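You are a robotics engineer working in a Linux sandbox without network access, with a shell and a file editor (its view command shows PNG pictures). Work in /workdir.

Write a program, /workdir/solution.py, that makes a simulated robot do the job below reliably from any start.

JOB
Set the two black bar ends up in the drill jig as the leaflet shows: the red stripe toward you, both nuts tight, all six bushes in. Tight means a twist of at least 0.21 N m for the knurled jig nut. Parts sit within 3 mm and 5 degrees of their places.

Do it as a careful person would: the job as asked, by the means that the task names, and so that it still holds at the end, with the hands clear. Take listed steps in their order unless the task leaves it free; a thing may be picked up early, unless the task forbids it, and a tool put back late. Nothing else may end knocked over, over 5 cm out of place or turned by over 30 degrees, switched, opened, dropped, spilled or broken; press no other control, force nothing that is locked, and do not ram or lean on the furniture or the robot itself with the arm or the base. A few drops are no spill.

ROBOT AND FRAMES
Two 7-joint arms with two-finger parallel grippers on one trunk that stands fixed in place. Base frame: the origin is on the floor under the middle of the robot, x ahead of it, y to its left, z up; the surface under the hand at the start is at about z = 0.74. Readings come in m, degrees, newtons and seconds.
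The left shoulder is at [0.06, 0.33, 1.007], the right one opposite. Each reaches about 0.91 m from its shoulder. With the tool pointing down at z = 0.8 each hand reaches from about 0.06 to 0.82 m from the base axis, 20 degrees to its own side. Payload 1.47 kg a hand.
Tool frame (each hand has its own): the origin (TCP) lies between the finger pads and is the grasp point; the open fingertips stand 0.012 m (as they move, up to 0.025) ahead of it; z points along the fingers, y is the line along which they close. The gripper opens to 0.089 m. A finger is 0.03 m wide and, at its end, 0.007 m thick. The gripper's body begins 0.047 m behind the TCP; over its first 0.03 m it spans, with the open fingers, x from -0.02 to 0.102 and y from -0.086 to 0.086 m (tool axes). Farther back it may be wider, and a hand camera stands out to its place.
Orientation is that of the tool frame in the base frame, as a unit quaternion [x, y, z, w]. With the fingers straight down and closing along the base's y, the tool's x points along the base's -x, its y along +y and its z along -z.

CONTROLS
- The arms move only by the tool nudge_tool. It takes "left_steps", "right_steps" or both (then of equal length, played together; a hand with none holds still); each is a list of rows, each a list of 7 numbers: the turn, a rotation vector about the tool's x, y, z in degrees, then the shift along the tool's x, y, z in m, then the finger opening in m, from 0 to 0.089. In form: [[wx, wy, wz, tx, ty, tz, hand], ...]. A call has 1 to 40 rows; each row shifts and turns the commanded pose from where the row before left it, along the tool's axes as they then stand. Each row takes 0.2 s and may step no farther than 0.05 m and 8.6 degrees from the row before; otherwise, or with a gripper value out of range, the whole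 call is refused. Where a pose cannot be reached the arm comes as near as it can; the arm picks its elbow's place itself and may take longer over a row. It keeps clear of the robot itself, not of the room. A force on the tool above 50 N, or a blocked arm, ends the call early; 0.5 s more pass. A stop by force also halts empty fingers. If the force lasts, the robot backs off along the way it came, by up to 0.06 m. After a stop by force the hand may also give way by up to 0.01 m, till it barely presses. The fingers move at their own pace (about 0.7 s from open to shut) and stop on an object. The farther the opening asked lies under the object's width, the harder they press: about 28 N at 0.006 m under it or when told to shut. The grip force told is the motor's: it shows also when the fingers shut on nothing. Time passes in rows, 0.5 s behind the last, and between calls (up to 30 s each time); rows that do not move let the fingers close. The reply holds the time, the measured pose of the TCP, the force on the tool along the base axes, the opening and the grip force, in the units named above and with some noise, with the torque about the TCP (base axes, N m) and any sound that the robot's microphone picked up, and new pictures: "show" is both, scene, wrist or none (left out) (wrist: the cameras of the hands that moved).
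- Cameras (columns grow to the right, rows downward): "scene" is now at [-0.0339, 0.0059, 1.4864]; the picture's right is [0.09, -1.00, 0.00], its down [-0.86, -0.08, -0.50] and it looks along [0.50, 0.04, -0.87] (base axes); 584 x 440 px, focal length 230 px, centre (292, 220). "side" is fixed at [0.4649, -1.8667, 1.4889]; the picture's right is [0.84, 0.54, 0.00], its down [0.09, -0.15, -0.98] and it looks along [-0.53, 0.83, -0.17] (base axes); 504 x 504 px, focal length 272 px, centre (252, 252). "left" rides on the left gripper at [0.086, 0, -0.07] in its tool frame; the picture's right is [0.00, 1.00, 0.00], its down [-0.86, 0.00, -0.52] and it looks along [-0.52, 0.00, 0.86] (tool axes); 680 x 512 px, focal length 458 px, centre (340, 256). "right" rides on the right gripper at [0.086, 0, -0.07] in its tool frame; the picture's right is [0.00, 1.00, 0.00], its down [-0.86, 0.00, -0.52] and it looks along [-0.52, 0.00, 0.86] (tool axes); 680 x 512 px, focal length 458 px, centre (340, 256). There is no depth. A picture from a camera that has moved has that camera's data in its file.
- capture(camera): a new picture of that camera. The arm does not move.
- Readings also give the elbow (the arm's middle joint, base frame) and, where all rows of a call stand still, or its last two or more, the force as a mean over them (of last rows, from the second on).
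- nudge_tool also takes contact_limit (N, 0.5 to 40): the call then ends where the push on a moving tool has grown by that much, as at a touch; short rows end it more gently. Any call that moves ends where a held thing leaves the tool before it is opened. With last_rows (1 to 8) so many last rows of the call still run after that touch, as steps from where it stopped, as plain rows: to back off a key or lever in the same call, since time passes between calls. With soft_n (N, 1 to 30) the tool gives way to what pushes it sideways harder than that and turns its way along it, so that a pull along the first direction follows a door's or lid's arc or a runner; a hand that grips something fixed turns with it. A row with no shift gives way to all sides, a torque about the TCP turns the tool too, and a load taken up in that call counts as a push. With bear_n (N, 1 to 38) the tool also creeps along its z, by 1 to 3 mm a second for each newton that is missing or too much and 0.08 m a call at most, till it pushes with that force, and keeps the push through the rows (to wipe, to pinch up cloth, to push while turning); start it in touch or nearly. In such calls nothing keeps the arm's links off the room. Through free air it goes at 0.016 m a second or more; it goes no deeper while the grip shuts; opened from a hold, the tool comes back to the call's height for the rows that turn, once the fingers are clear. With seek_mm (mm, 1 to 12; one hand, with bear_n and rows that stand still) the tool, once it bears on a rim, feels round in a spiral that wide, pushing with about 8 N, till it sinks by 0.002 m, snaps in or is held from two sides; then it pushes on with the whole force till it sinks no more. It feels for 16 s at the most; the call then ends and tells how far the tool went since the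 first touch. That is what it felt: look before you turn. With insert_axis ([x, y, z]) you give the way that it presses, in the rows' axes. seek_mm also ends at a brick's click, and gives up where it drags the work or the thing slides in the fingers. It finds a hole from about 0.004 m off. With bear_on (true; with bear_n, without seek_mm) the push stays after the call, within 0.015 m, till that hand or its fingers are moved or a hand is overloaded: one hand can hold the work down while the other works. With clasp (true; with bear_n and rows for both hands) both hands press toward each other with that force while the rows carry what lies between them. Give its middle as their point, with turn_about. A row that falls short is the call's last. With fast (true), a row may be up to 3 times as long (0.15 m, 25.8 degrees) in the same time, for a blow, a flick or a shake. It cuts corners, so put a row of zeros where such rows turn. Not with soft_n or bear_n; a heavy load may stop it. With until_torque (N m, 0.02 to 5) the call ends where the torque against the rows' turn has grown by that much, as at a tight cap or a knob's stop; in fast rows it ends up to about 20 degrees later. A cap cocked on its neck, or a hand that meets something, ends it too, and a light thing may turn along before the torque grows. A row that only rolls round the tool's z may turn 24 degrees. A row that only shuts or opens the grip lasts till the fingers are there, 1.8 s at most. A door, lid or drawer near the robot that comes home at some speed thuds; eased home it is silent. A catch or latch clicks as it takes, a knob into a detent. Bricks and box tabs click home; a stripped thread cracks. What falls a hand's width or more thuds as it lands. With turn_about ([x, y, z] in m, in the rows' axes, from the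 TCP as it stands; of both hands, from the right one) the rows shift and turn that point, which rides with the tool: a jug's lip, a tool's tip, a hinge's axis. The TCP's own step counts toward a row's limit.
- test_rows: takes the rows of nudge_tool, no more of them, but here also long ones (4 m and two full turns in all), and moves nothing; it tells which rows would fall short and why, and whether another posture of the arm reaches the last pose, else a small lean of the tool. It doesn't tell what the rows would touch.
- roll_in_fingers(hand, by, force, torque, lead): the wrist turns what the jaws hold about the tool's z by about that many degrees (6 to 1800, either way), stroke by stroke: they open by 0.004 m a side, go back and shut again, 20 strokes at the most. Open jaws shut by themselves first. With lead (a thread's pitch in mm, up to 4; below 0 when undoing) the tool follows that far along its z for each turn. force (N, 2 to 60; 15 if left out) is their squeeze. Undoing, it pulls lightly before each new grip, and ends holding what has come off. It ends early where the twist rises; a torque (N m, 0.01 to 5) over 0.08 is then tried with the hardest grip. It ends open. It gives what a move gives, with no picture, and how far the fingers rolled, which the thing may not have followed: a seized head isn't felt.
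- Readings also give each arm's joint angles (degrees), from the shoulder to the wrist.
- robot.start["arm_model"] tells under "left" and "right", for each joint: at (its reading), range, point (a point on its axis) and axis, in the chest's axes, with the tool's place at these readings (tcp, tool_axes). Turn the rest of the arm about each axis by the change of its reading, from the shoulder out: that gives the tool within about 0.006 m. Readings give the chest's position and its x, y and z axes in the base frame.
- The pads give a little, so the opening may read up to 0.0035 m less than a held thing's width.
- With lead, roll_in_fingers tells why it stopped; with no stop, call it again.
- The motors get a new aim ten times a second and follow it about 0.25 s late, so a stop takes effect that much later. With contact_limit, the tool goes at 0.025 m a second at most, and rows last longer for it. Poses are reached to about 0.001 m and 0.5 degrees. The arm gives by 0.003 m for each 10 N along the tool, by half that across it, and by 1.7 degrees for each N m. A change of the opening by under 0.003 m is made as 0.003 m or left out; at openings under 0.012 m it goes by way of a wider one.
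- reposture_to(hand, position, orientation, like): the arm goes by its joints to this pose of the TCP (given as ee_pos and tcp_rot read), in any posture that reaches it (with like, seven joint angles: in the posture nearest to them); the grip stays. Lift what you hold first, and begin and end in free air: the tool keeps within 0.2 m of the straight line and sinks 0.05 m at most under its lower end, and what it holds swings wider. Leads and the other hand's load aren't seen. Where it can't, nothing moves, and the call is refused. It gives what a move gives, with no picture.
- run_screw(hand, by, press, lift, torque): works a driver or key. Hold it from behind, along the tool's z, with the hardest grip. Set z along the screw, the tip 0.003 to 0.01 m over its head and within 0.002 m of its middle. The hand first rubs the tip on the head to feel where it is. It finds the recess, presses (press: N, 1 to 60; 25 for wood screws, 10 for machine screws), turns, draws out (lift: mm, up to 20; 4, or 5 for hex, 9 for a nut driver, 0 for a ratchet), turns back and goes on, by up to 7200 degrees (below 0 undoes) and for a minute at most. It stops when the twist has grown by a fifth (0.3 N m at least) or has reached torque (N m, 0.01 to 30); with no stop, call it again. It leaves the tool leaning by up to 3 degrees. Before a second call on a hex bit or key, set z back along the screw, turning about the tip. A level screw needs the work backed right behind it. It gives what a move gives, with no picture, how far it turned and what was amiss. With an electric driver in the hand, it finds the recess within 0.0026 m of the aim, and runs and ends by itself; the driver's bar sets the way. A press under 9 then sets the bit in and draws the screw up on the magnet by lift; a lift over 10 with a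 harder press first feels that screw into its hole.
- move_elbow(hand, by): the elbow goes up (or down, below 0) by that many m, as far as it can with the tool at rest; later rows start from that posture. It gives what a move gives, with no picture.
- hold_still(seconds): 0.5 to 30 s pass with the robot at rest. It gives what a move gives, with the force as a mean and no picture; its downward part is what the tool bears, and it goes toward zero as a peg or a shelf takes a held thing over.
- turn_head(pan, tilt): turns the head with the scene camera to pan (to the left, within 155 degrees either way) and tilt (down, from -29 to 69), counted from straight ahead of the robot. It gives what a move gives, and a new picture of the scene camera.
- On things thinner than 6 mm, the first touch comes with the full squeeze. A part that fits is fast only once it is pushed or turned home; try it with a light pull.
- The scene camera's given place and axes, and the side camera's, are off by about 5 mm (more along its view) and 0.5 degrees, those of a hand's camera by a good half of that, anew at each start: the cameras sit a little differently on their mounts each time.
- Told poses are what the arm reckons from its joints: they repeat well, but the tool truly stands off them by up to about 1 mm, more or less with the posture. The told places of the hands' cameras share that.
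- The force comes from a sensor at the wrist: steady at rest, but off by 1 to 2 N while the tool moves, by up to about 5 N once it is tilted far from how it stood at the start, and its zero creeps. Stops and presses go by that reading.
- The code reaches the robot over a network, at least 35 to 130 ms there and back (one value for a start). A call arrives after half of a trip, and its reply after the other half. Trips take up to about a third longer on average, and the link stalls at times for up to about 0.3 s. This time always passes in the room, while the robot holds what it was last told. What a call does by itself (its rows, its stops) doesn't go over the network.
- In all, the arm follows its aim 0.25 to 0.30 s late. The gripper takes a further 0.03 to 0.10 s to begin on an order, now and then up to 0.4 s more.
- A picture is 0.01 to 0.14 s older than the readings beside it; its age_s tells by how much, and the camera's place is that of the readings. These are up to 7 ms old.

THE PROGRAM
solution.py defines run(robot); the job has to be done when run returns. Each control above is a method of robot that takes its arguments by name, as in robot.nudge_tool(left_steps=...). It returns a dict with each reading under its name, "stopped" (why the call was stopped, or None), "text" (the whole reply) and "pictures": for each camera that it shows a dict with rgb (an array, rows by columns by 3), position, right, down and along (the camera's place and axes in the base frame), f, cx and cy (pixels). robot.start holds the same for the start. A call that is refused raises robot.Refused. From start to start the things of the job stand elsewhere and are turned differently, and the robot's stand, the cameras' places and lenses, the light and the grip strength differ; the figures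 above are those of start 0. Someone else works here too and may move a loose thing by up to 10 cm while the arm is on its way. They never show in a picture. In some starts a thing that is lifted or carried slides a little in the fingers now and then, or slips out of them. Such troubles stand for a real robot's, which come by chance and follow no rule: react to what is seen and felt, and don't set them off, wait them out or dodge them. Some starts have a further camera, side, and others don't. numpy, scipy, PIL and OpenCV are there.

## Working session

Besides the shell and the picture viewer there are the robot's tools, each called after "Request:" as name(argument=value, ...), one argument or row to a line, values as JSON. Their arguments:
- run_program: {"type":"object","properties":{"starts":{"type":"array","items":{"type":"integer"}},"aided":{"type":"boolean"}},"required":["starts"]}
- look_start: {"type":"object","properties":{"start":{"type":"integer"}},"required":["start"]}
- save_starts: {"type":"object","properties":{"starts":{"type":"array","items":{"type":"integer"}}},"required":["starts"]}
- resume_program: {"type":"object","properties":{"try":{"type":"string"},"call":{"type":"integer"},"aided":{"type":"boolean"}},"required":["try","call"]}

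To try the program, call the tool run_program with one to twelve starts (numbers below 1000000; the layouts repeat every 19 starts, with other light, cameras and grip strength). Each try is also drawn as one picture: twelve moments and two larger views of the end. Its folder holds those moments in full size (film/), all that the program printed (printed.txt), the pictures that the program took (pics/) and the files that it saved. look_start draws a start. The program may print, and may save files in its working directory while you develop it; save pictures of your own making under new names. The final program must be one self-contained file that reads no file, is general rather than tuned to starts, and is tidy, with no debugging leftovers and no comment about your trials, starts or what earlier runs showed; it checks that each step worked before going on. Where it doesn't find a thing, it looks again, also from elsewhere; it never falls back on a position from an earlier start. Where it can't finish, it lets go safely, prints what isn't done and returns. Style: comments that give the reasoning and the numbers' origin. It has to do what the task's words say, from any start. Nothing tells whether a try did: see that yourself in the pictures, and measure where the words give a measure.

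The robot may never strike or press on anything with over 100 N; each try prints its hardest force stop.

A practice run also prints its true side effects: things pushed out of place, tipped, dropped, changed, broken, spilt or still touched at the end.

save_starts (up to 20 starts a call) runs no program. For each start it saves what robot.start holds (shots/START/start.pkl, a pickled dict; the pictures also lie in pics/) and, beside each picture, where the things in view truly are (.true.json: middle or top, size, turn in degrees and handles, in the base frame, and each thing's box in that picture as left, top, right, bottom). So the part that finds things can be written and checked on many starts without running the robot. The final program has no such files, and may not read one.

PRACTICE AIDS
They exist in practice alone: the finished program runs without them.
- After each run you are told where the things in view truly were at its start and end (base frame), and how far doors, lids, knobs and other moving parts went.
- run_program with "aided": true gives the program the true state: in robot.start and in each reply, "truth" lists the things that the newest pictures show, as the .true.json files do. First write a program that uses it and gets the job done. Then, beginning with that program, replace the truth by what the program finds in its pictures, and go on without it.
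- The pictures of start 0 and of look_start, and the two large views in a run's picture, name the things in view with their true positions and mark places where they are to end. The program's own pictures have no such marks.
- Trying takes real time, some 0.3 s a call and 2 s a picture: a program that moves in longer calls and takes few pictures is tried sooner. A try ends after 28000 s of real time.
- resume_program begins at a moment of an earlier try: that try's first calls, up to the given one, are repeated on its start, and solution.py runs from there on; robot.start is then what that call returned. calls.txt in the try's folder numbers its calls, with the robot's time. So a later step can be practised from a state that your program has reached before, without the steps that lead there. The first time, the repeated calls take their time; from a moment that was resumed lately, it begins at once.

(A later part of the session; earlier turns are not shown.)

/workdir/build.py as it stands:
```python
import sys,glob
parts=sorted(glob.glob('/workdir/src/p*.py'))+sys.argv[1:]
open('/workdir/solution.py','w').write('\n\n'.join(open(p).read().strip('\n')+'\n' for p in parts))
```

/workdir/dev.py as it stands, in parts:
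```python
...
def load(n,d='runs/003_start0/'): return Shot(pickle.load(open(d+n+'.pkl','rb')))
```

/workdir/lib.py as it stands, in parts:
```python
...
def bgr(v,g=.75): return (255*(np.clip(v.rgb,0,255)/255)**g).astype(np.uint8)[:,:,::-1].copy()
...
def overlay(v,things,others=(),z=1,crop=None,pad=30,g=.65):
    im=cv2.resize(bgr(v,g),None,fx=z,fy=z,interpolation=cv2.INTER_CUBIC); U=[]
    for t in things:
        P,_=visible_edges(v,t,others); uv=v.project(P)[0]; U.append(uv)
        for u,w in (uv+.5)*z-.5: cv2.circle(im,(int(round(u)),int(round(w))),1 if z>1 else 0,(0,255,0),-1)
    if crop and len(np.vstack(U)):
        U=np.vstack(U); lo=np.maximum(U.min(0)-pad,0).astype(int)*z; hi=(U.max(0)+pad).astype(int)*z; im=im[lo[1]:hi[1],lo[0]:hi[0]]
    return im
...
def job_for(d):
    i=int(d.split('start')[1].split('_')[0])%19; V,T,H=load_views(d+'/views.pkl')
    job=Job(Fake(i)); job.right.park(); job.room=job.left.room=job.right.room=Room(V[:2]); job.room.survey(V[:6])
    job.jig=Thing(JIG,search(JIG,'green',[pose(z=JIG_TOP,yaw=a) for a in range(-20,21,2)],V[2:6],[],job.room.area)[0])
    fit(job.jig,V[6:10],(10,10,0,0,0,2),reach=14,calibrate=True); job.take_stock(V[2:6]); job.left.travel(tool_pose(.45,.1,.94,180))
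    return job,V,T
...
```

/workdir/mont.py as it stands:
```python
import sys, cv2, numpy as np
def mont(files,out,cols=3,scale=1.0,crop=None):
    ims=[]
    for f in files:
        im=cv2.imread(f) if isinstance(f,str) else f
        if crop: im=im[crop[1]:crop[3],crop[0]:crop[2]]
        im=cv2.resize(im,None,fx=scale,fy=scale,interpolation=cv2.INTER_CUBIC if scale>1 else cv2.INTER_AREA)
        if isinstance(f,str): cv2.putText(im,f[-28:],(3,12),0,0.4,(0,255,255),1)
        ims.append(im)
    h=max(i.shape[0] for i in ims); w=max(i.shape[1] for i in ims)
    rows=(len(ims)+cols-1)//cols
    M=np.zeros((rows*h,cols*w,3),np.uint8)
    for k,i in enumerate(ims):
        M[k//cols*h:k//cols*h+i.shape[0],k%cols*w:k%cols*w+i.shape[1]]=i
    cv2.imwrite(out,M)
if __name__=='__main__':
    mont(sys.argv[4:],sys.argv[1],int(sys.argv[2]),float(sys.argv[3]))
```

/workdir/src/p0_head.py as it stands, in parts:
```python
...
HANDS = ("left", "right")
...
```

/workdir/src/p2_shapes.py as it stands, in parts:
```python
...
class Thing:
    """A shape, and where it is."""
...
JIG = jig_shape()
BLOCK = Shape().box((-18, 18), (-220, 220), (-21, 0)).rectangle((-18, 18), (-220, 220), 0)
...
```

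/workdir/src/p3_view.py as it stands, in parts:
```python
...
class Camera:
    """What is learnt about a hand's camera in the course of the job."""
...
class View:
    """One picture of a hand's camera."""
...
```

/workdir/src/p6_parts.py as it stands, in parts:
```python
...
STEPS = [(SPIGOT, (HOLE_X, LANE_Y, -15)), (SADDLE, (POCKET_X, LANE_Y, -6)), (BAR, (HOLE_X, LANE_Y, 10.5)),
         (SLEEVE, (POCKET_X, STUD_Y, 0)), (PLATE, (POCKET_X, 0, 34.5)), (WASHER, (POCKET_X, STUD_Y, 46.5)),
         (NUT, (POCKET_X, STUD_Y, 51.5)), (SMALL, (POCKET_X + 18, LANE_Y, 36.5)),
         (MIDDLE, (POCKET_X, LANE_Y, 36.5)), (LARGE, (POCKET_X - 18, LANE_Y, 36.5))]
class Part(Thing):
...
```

View /workdir/runs/008_start4/film.png

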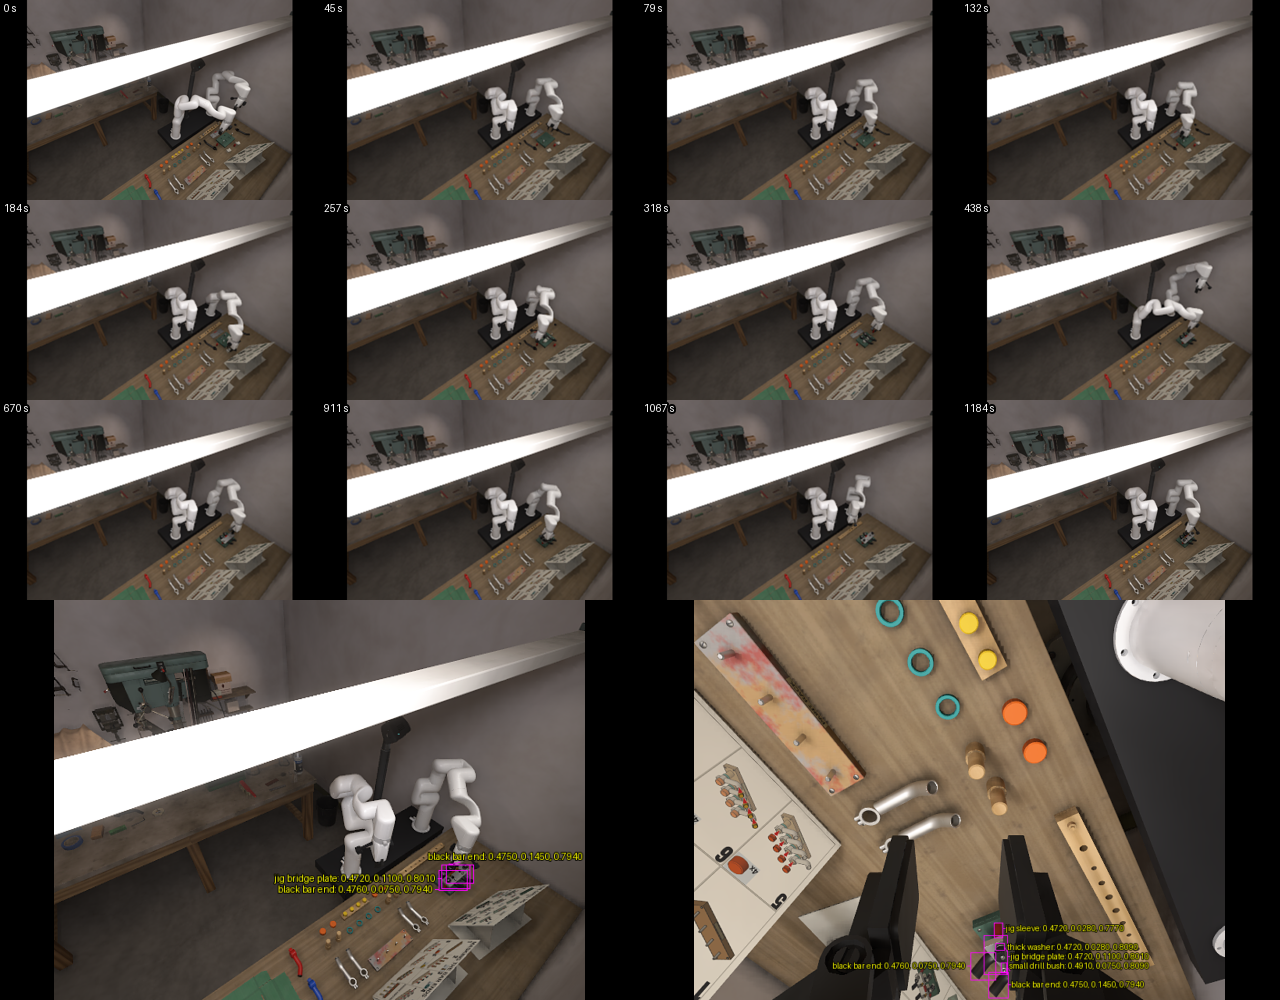

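```bash
cd /workdir
L=runs/008_start4/log.txt; n=$(grep -n "== set nut" $L | head -1 | cut -d: -f1); sed -n "$n,+16p" $L | cut -c1-330; echo; n=$(grep -n "== set nut" $L | tail -1 | cut -d: -f1); sed -n "$((n+7)),+14p" $L | cut -c1-300; echo;  n=$(grep -n "== set middle" $L | head -1 | cut -d: -f1); sed -n "$n,+18p" $L | cut -c1-420
```

```text
== set nut[395.8 415.  740.2]
   c346 l repos  t540 [470.9 191.2 910.1] F [ 0.2 -0.1 -0.7] w29.6 q3 3 gap 98   
   c347 l nudge2  t541 [471.  194.1 872.2] F [ 0.   0.  -0.8] w29.6 q3 3 gap 100   
   c348 l nudge1 {'show': 'wrist'} t542 [471.  193.8 872.3] F [ 0.   0.1 -0.8] w29.6 q3 3 gap 100   
  f86 set nut v[60] share 0.85 moved [-0.31 -0.27 -0.07  0.23  0.58 -0.  ]
  f87 set jig v[60] share 0.95 moved [ 0.09  0.14 -0.21 -0.   -0.   -0.3 ]
   c349 l nudge3  t543 [471.3 192.6 864.4] F [ 0.3 -0.1 -0.8] w29.6 q3 3 gap 100   
   c350 l nudge1  t544 [471.2 192.1 864. ] F [ 0.3 -0.1 -0.9] w29.6 q3 3 gap 100   
   c351 l nudge1  t545 [471.4 192.1 865.2] F [ 0.2 -0.1 -0.9] w29.6 q3 3 gap 100   
   c352 l nudge1  t546 [472.1 192.6 865.2] F [ 0.2 -0.2 -0.6] w29.6 q3 3 gap 100   
   c353 l nudge1  t546 [471.6 191.9 864.1] F [ 0.4 -0.1 -0.6] w29.6 q3 3 gap 100   
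   c354 l nudge7 {'contact_limit': 5} t549 [471.2 192.2 857.8] F [ 0.   0.  -0.8] w29.6 q3 3 gap 100   
   c355 l roll_ {'by': 1800, 'force': 20, 'torque': 0.3, 'lead': 1.25} t616 [472.1 192.  854.9] F [ 0.1 -0.1 -0.8] w44.8 q3 13 gap 98   
       {'stopped': None, 'time': 616.3, 'fingers rolled': 891.0, 'strokes': 8}
   c356 l roll_ {'by': 1800, 'force': 20, 'torque': 0.3, 'lead': 1.25} t670 [470.9 192.6 856.5] F [ 0.1 -0.3 -0.3] w0.0 q3 11 gap 98 STOP the grip shut on nothing  
       {'stopped': 'the grip shut on nothing', 'time': 669.8, 'fingers rolled': 467.0, 'strokes': 4}
   c357 l roll_ {'by': 1800, 'force': 20, 'torque': 0.3, 'lead': 1.25} t672 [471.  192.6 856.5] F [ 0.1 -0.2 -0.4] w0.0 q3 11 gap 98 STOP the jaws are shut, and hold nothing  

   c384 l nudge1  t714 [471.   28.9 865.7] F [ 0.4 -0.1 -0.6] w29.6 q3 -0 gap 122   
   c385 l nudge1  t715 [472.7  29.2 865.4] F [ 0.4 -0.3 -0.6] w29.6 q3 -0 gap 122   
   c386 l nudge1  t716 [471.8  28.3 864.4] F [ 0.1 -0.3 -0.7] w29.6 q3 -0 gap 123   
   c387 l nudge1  t716 [471.3  29.  865.3] F [ 0.3 -0.2 -0.7] w29.6 q3 -0 gap 122   
   c388 l nudge8 {'contact_limit': 5} t719 [470.8  29.3 858.5] F [ 0.3 -0.1 -0.6] w29.6 q3 -0 gap 123   
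   c389 l roll_ {'by': 1800, 'force': 20, 'torque': 0.3, 'lead': 1.25} t802 [472.3  28.4 855. ] F [ 0.3 -0.2 -0.8] w44.8 q3 28 gap 102   
       {'stopped': None, 'time': 802.3, 'fingers rolled': 874.0, 'strokes': 9}
   c390 l roll_ {'by': 1800, 'force': 20, 'torque': 0.3, 'lead': 1.25} t865 [472.1  28.4 851.2] F [ 0.2  0.  -1. ] w44.8 q3 43 gap 95   
       {'stopped': None, 'time': 865.1, 'fingers rolled': 960.0, 'strokes': 6}
   c391 l roll_ {'by': 1800, 'force': 20, 'torque': 0.3, 'lead': 1.25} t911 [472.   28.8 849.8] F [ 0.5 -0.3 -0.7] w45.2 q3 25 gap 104 STOP the twist at the wrist rose to the torque asked for  
       {'stopped': 'the twist at the wrist rose to the torque asked for', 'time': 910.8, 'fingers rolled': 467.0, 'strokes': 5}
   c392 l nudge2  t912 [472.   28.8 849.8] F [ 0.5 -0.2 -0.8] w36.1 q3 25 gap 104   
   c393 l nudge5  t914 [471.9  29.1 869.9] F [ 0.1  0.  -0.9] w36.1 q3 26 gap 103   
   c394 l nudge2  t915 [472.5  28.9 909.8] F [ 0.4 -0.1 -0.9] w36.1 q3 27 gap 102   
   c395 l nudge1 {'show': 'wrist'} t916 [472.6  28.9 909.6] F [ 0.3 -0.2 -0.7] w36.1 q3 27 gap 102   

== set middle bush[264.2 138.2 751.2]
   c463 l repos  t1031 [472.4 146.1 910.2] F [ 0.5 -0.1 -1. ] w13.7 q3 3 gap 101   
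   c464 l nudge3  t1033 [470.7 145.1 853.9] F [ 0.7 -0.4 -0.8] w13.7 q3 4 gap 104   
   c465 l nudge1 {'show': 'wrist'} t1034 [471.2 145.3 854.1] F [ 0.6 -0.3 -0.8] w13.7 q3 4 gap 104   
  f106 set middle bush v[76] share 0.54 moved [ 0.48 -0.04  0.04  0.13 -2.38 -0.  ]
  f107 set jig v[76] share 1.00 moved [-0.37  0.14  0.02 -0.    0.    0.05]
   c466 l nudge3  t1035 [470.9 145.1 847.5] F [ 0.5 -0.3 -0.6] w13.7 q3 4 gap 104   
   c467 l nudge1  t1036 [470.3 145.7 846.6] F [ 0.6 -0.4 -0.9] w13.7 q3 4 gap 104   
   c468 l nudge1  t1037 [470.8 144.9 847.7] F [ 0.7 -0.1 -0.8] w13.7 q3 4 gap 104   
   c469 l nudge1  t1038 [470.8 146.5 846.3] F [ 0.4 -0.1 -0.8] w13.7 q3 4 gap 104   
   c470 l nudge1  t1038 [471.7 145.5 847.7] F [ 0.5 -0.1 -0.9] w13.7 q3 4 gap 104   
   c471 l nudge8 {'contact_limit': 5} t1041 [471.3 145.7 844.4] F [ 0.3  0.  -0.3] w13.7 q3 4 gap 104 STOP stopped in row 8 (left hand): the force on the tool changed by as much as was asked; the commanded pose now lies on the row's line, as far along as the tool got  
short 10.33 aside [0.45 0.07]
   c472 l nudge2 {'bear_n': 10, 'seek_mm': 3} t1045 [469.  145.4 838.4] F [ 0.7 -0.7 -0.3] w13.7 q3 4 gap 104 STOP stopped in row 2 (left hand): it sank and bears again, or is held from two sides; the commanded pose is now the measured one  
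       {'stopped': 'stopped in row 2 (left hand): it sank and bears again, or is held from two sides; the commanded pose is now the measured one', 'time': 1045.0, "left joints allow a turn about the tool's z of": [200.0, -150.0], 'the left tool went since the first touch': [-0.0027, 0.0, -0.0061], 'stopped in row 2 (left hand)': 'it sank and bears again, or is held from two sides; the commanded pose is now the measur
short 4.33 aside [-1.85 -0.23]
   c473 l nudge2  t1046 [469.  145.4 838.4] F [ 0.4 -0.3 -0.6] w20.9 q3 4 gap 104   
   c474 l nudge5  t1048 [469.  145.3 858.3] F [ 0.5  0.  -1.1] w20.9 q3 4 gap 103   
   c475 l nudge3  t1049 [469.2 145.2 910.6] F [ 0.7 -0.3 -0.7] w20.9 q3 4 gap 100   
```

```bash
cd /workdir && cat >> lib.py <<'EOF'
class Run:
    def __init__(s,d):
        s.d=d=glob.glob(f'/workdir/runs/{d}*')[0] if '/' not in d else d
        s.raw=pickle.load(open(d+'/views.pkl','rb')); s.fits=pickle.load(open(d+'/fits.pkl','rb')); s.cams={h:Camera() for h in HANDS}; s.cache={}
        s.v(0).colour; s.v(1).colour
        for f in s.fits: s.cams[s.raw[f['views'][0]][0]].mount=f['mount']
    def v(s,n):
        if n not in s.cache: h,p,T,w,_=s.raw[n]; s.cache[n]=View(p,s.cams[h],T,w)
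        return s.cache[n]
    def thing(s,name,F):
        K={k.name:k for k,_ in STEPS}
        return Part(K[name],F) if name in K else Thing({'jig':JIG,'block':BLOCK}[name],F)
    def fit(s,i,which='after'):
        f=s.fits[i]; return s.thing(f['name'],f[which]),[s.v(n) for n in f['views']],[s.thing(*o) for o in f['others']]
    def show(s,i,z=3,crop=True,pad=25):
        t,V,O=s.fit(i); return overlay(V[-1],[t],O,z,crop,pad)
EOF
python3 -c "
from lib import *
r=Run('008')
mont([r.show(i,4) for i in (96,106,116)]+[bgr(r.v(n)) for n in (68,89,44)],'v/a.png',3,.9)"
```

```text
(no output)
```

View /workdir/v/a.png

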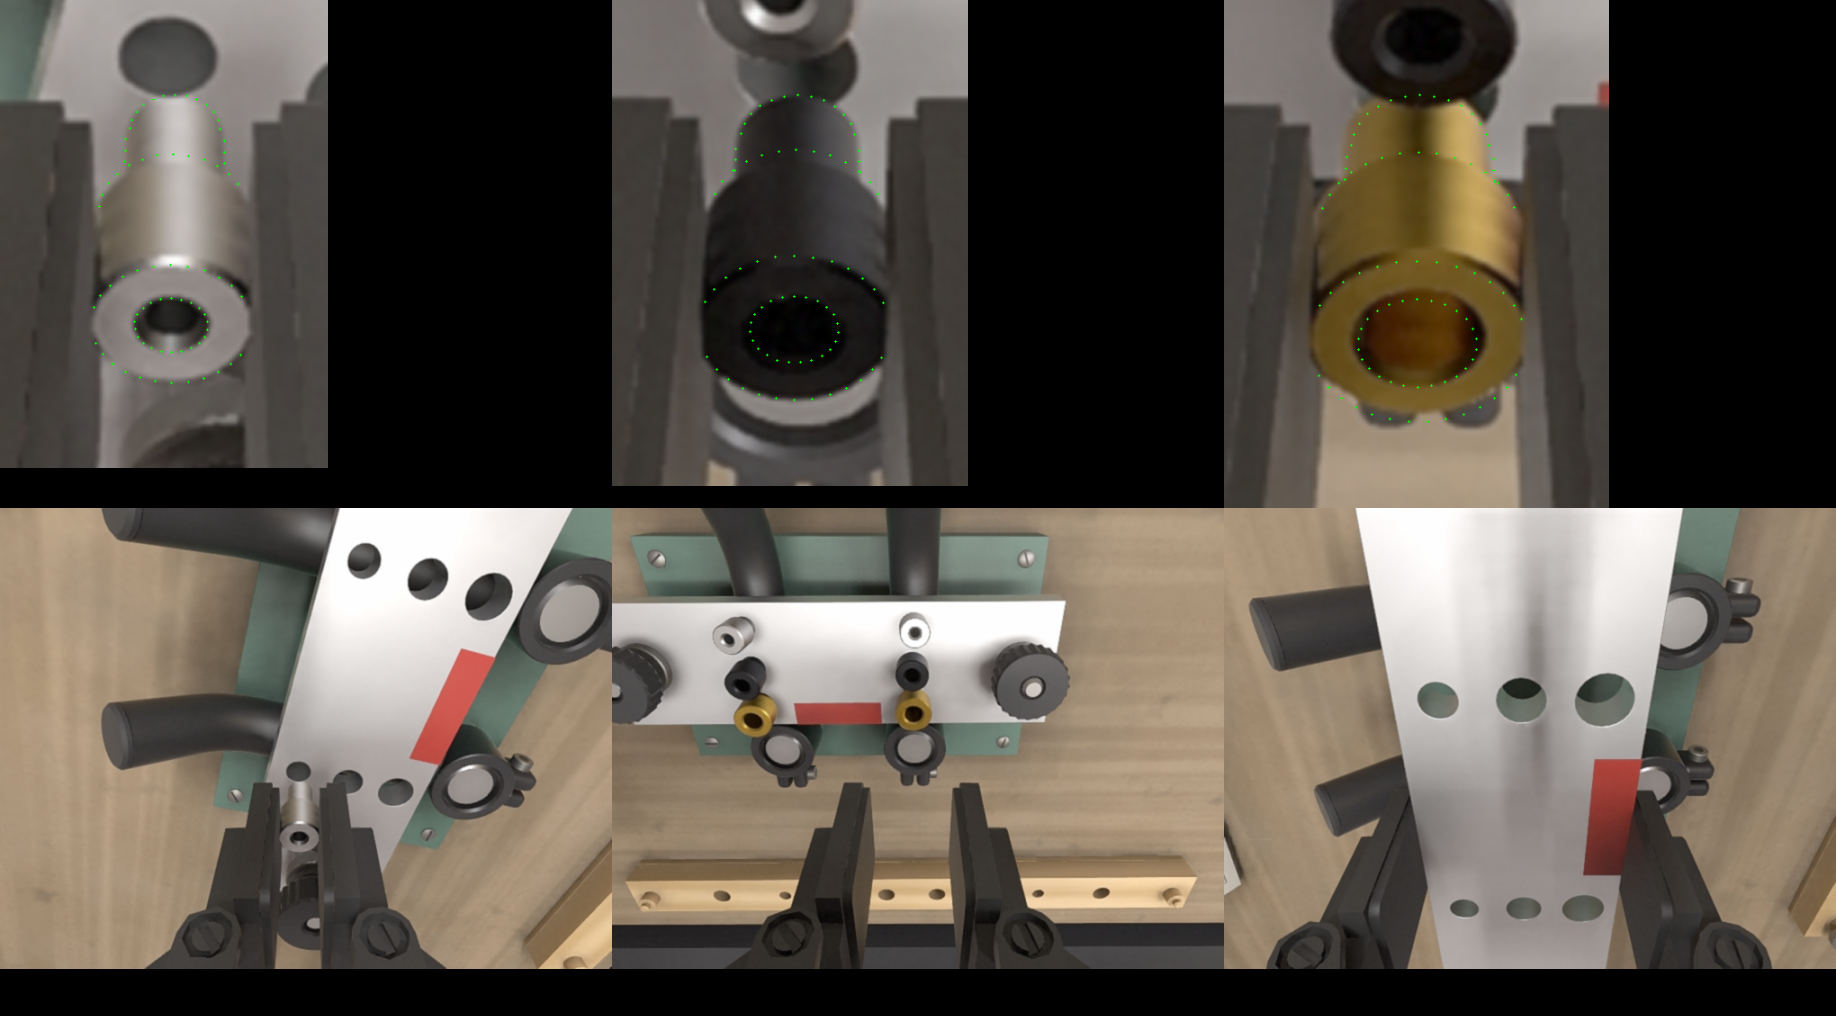

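```bash
cd /workdir && ls && wc -l src/*.py && cat build.py && cat d_log.py
```

```text
base.py
build.py
cal003.pkl
d_collect.py
d_log.py
dev.py
geo.py
kin.py
lib.py
m_arm.py
m_grip.py
m_jig.py
m_parts.py
mont.py
pics
runs
shots
solution.py
src
start0
t1.py
t2.py
t3.py
t_arm.py
t_col.py
t_find.py
t_lay.py
t_room.py
t_stats.py
v
   74 src/p0_head.py
   96 src/p1_arm.py
  224 src/p2_shapes.py
  124 src/p3_view.py
  144 src/p4_fit.py
  168 src/p5_rig.py
  105 src/p6_parts.py
  210 src/p7_job.py
 1145 total
import sys,glob
parts=sorted(glob.glob('/workdir/src/p*.py'))+sys.argv[1:]
open('/workdir/solution.py','w').write('\n\n'.join(open(p).read().strip('\n')+'\n' for p in parts))
# ---- development logging (not part of the final program)
import pickle as _pickle, sys as _sys, time as _time
_log=open('log.txt','w'); _views=[]; _fits=[]; _n=[0]
np.set_printoptions(precision=2,suppress=True,linewidth=200)
def note(*a): print(*a,file=_log,flush=True)
def _six(T): return np.r_[T[:3,3]*1e3,Rotation.from_matrix(T[:3,:3]).as_rotvec(degrees=True)]
_call=Hand.call
def _lcall(self,control,**k):
    _n[0]+=1
    try: r=_call(self,control,**k)
    except self.robot.Refused as e: _n[0]-=1; note('   REFUSED',control,e); raise
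    rows=k.get(self.name+'_steps'); opts={a:b for a,b in k.items() if not a.endswith('_steps') and a not in('position','orientation','like','hand')}
    T=self.tool; extra=r['text'].split('time:')[0].strip().replace('\n',' ')
    note('   c%d %s %s%s %s t%.0f'%(_n[0],self.name[0],control[:5],len(rows) if rows else '',opts or '',r['time']),(T[:3,3]*1e3).round(1),'F',self.read('force'),'w%.1f'%(self.read('width')*1e3),'q3 %.0f gap %.0f'%(np.degrees(self.angles[2]),self.gaps(self.angles[None])[0].min()*1e3),'STOP '+str(r['stopped']) if r['stopped'] else '',extra if control!='reposture_to' else '', r.get('sound') or '')
    if control=='roll_in_fingers' or 'seek_mm' in k: note('      ',{a:b for a,b in r.items() if a not in('pictures','truth','text') and not a.startswith(('left_','right_','chest'))})
    return r
Hand.call=_lcall
_view=Hand.view
def _lview(self,reply):
    v=_view(self,reply); v.n=len(_views); _views.append((self.name,reply['pictures'][self.name],self.tool,float(self.read('width')),reply.get('truth'))); return v
Hand.view=_lview
_fit=fit
def _name(t): return t.kind.name if hasattr(t,'kind') else 'jig' if t.shape is JIG else 'block' if t.shape is BLOCK else '?'
def fit(thing,views,slack,others=(),pivot=None,**k):
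    F=thing.frame; q=_fit(thing,views,slack,others,pivot,**k); P=F if pivot is None else pivot
    who=_sys._getframe(1).f_code.co_name
    _fits.append(dict(who=who,name=_name(thing),views=[v.n for v in views],before=F,after=thing.frame,pivot=pivot,slack=slack,mount=views[0].camera.mount,others=[(_name(o),o.frame) for o in others if o is not thing],share=q,k=k))
    if who!='find': note('  f%d %s %s v%s share %.2f moved'%(len(_fits)-1,who,_name(thing),[v.n for v in views],q),_six(inverse(P)@thing.frame@inverse(F)@P))
    return q
def _wrap(cls,name):
    f=getattr(cls,name)
    def g(self,*a,**k):
        note('== %s'%name,*[str(x)+str((x.frame[:3,3]*1e3).round(1)) for x in a if isinstance(x,Part)]); return f(self,*a,**k)
    setattr(cls,name,g)
for _m in ('take','set'): _wrap(Job,_m)
_run=run
def run(robot):
    try: _run(robot)
    finally: _pickle.dump(_views,open('views.pkl','wb')); _pickle.dump(_fits,open('fits.pkl','wb'))
```

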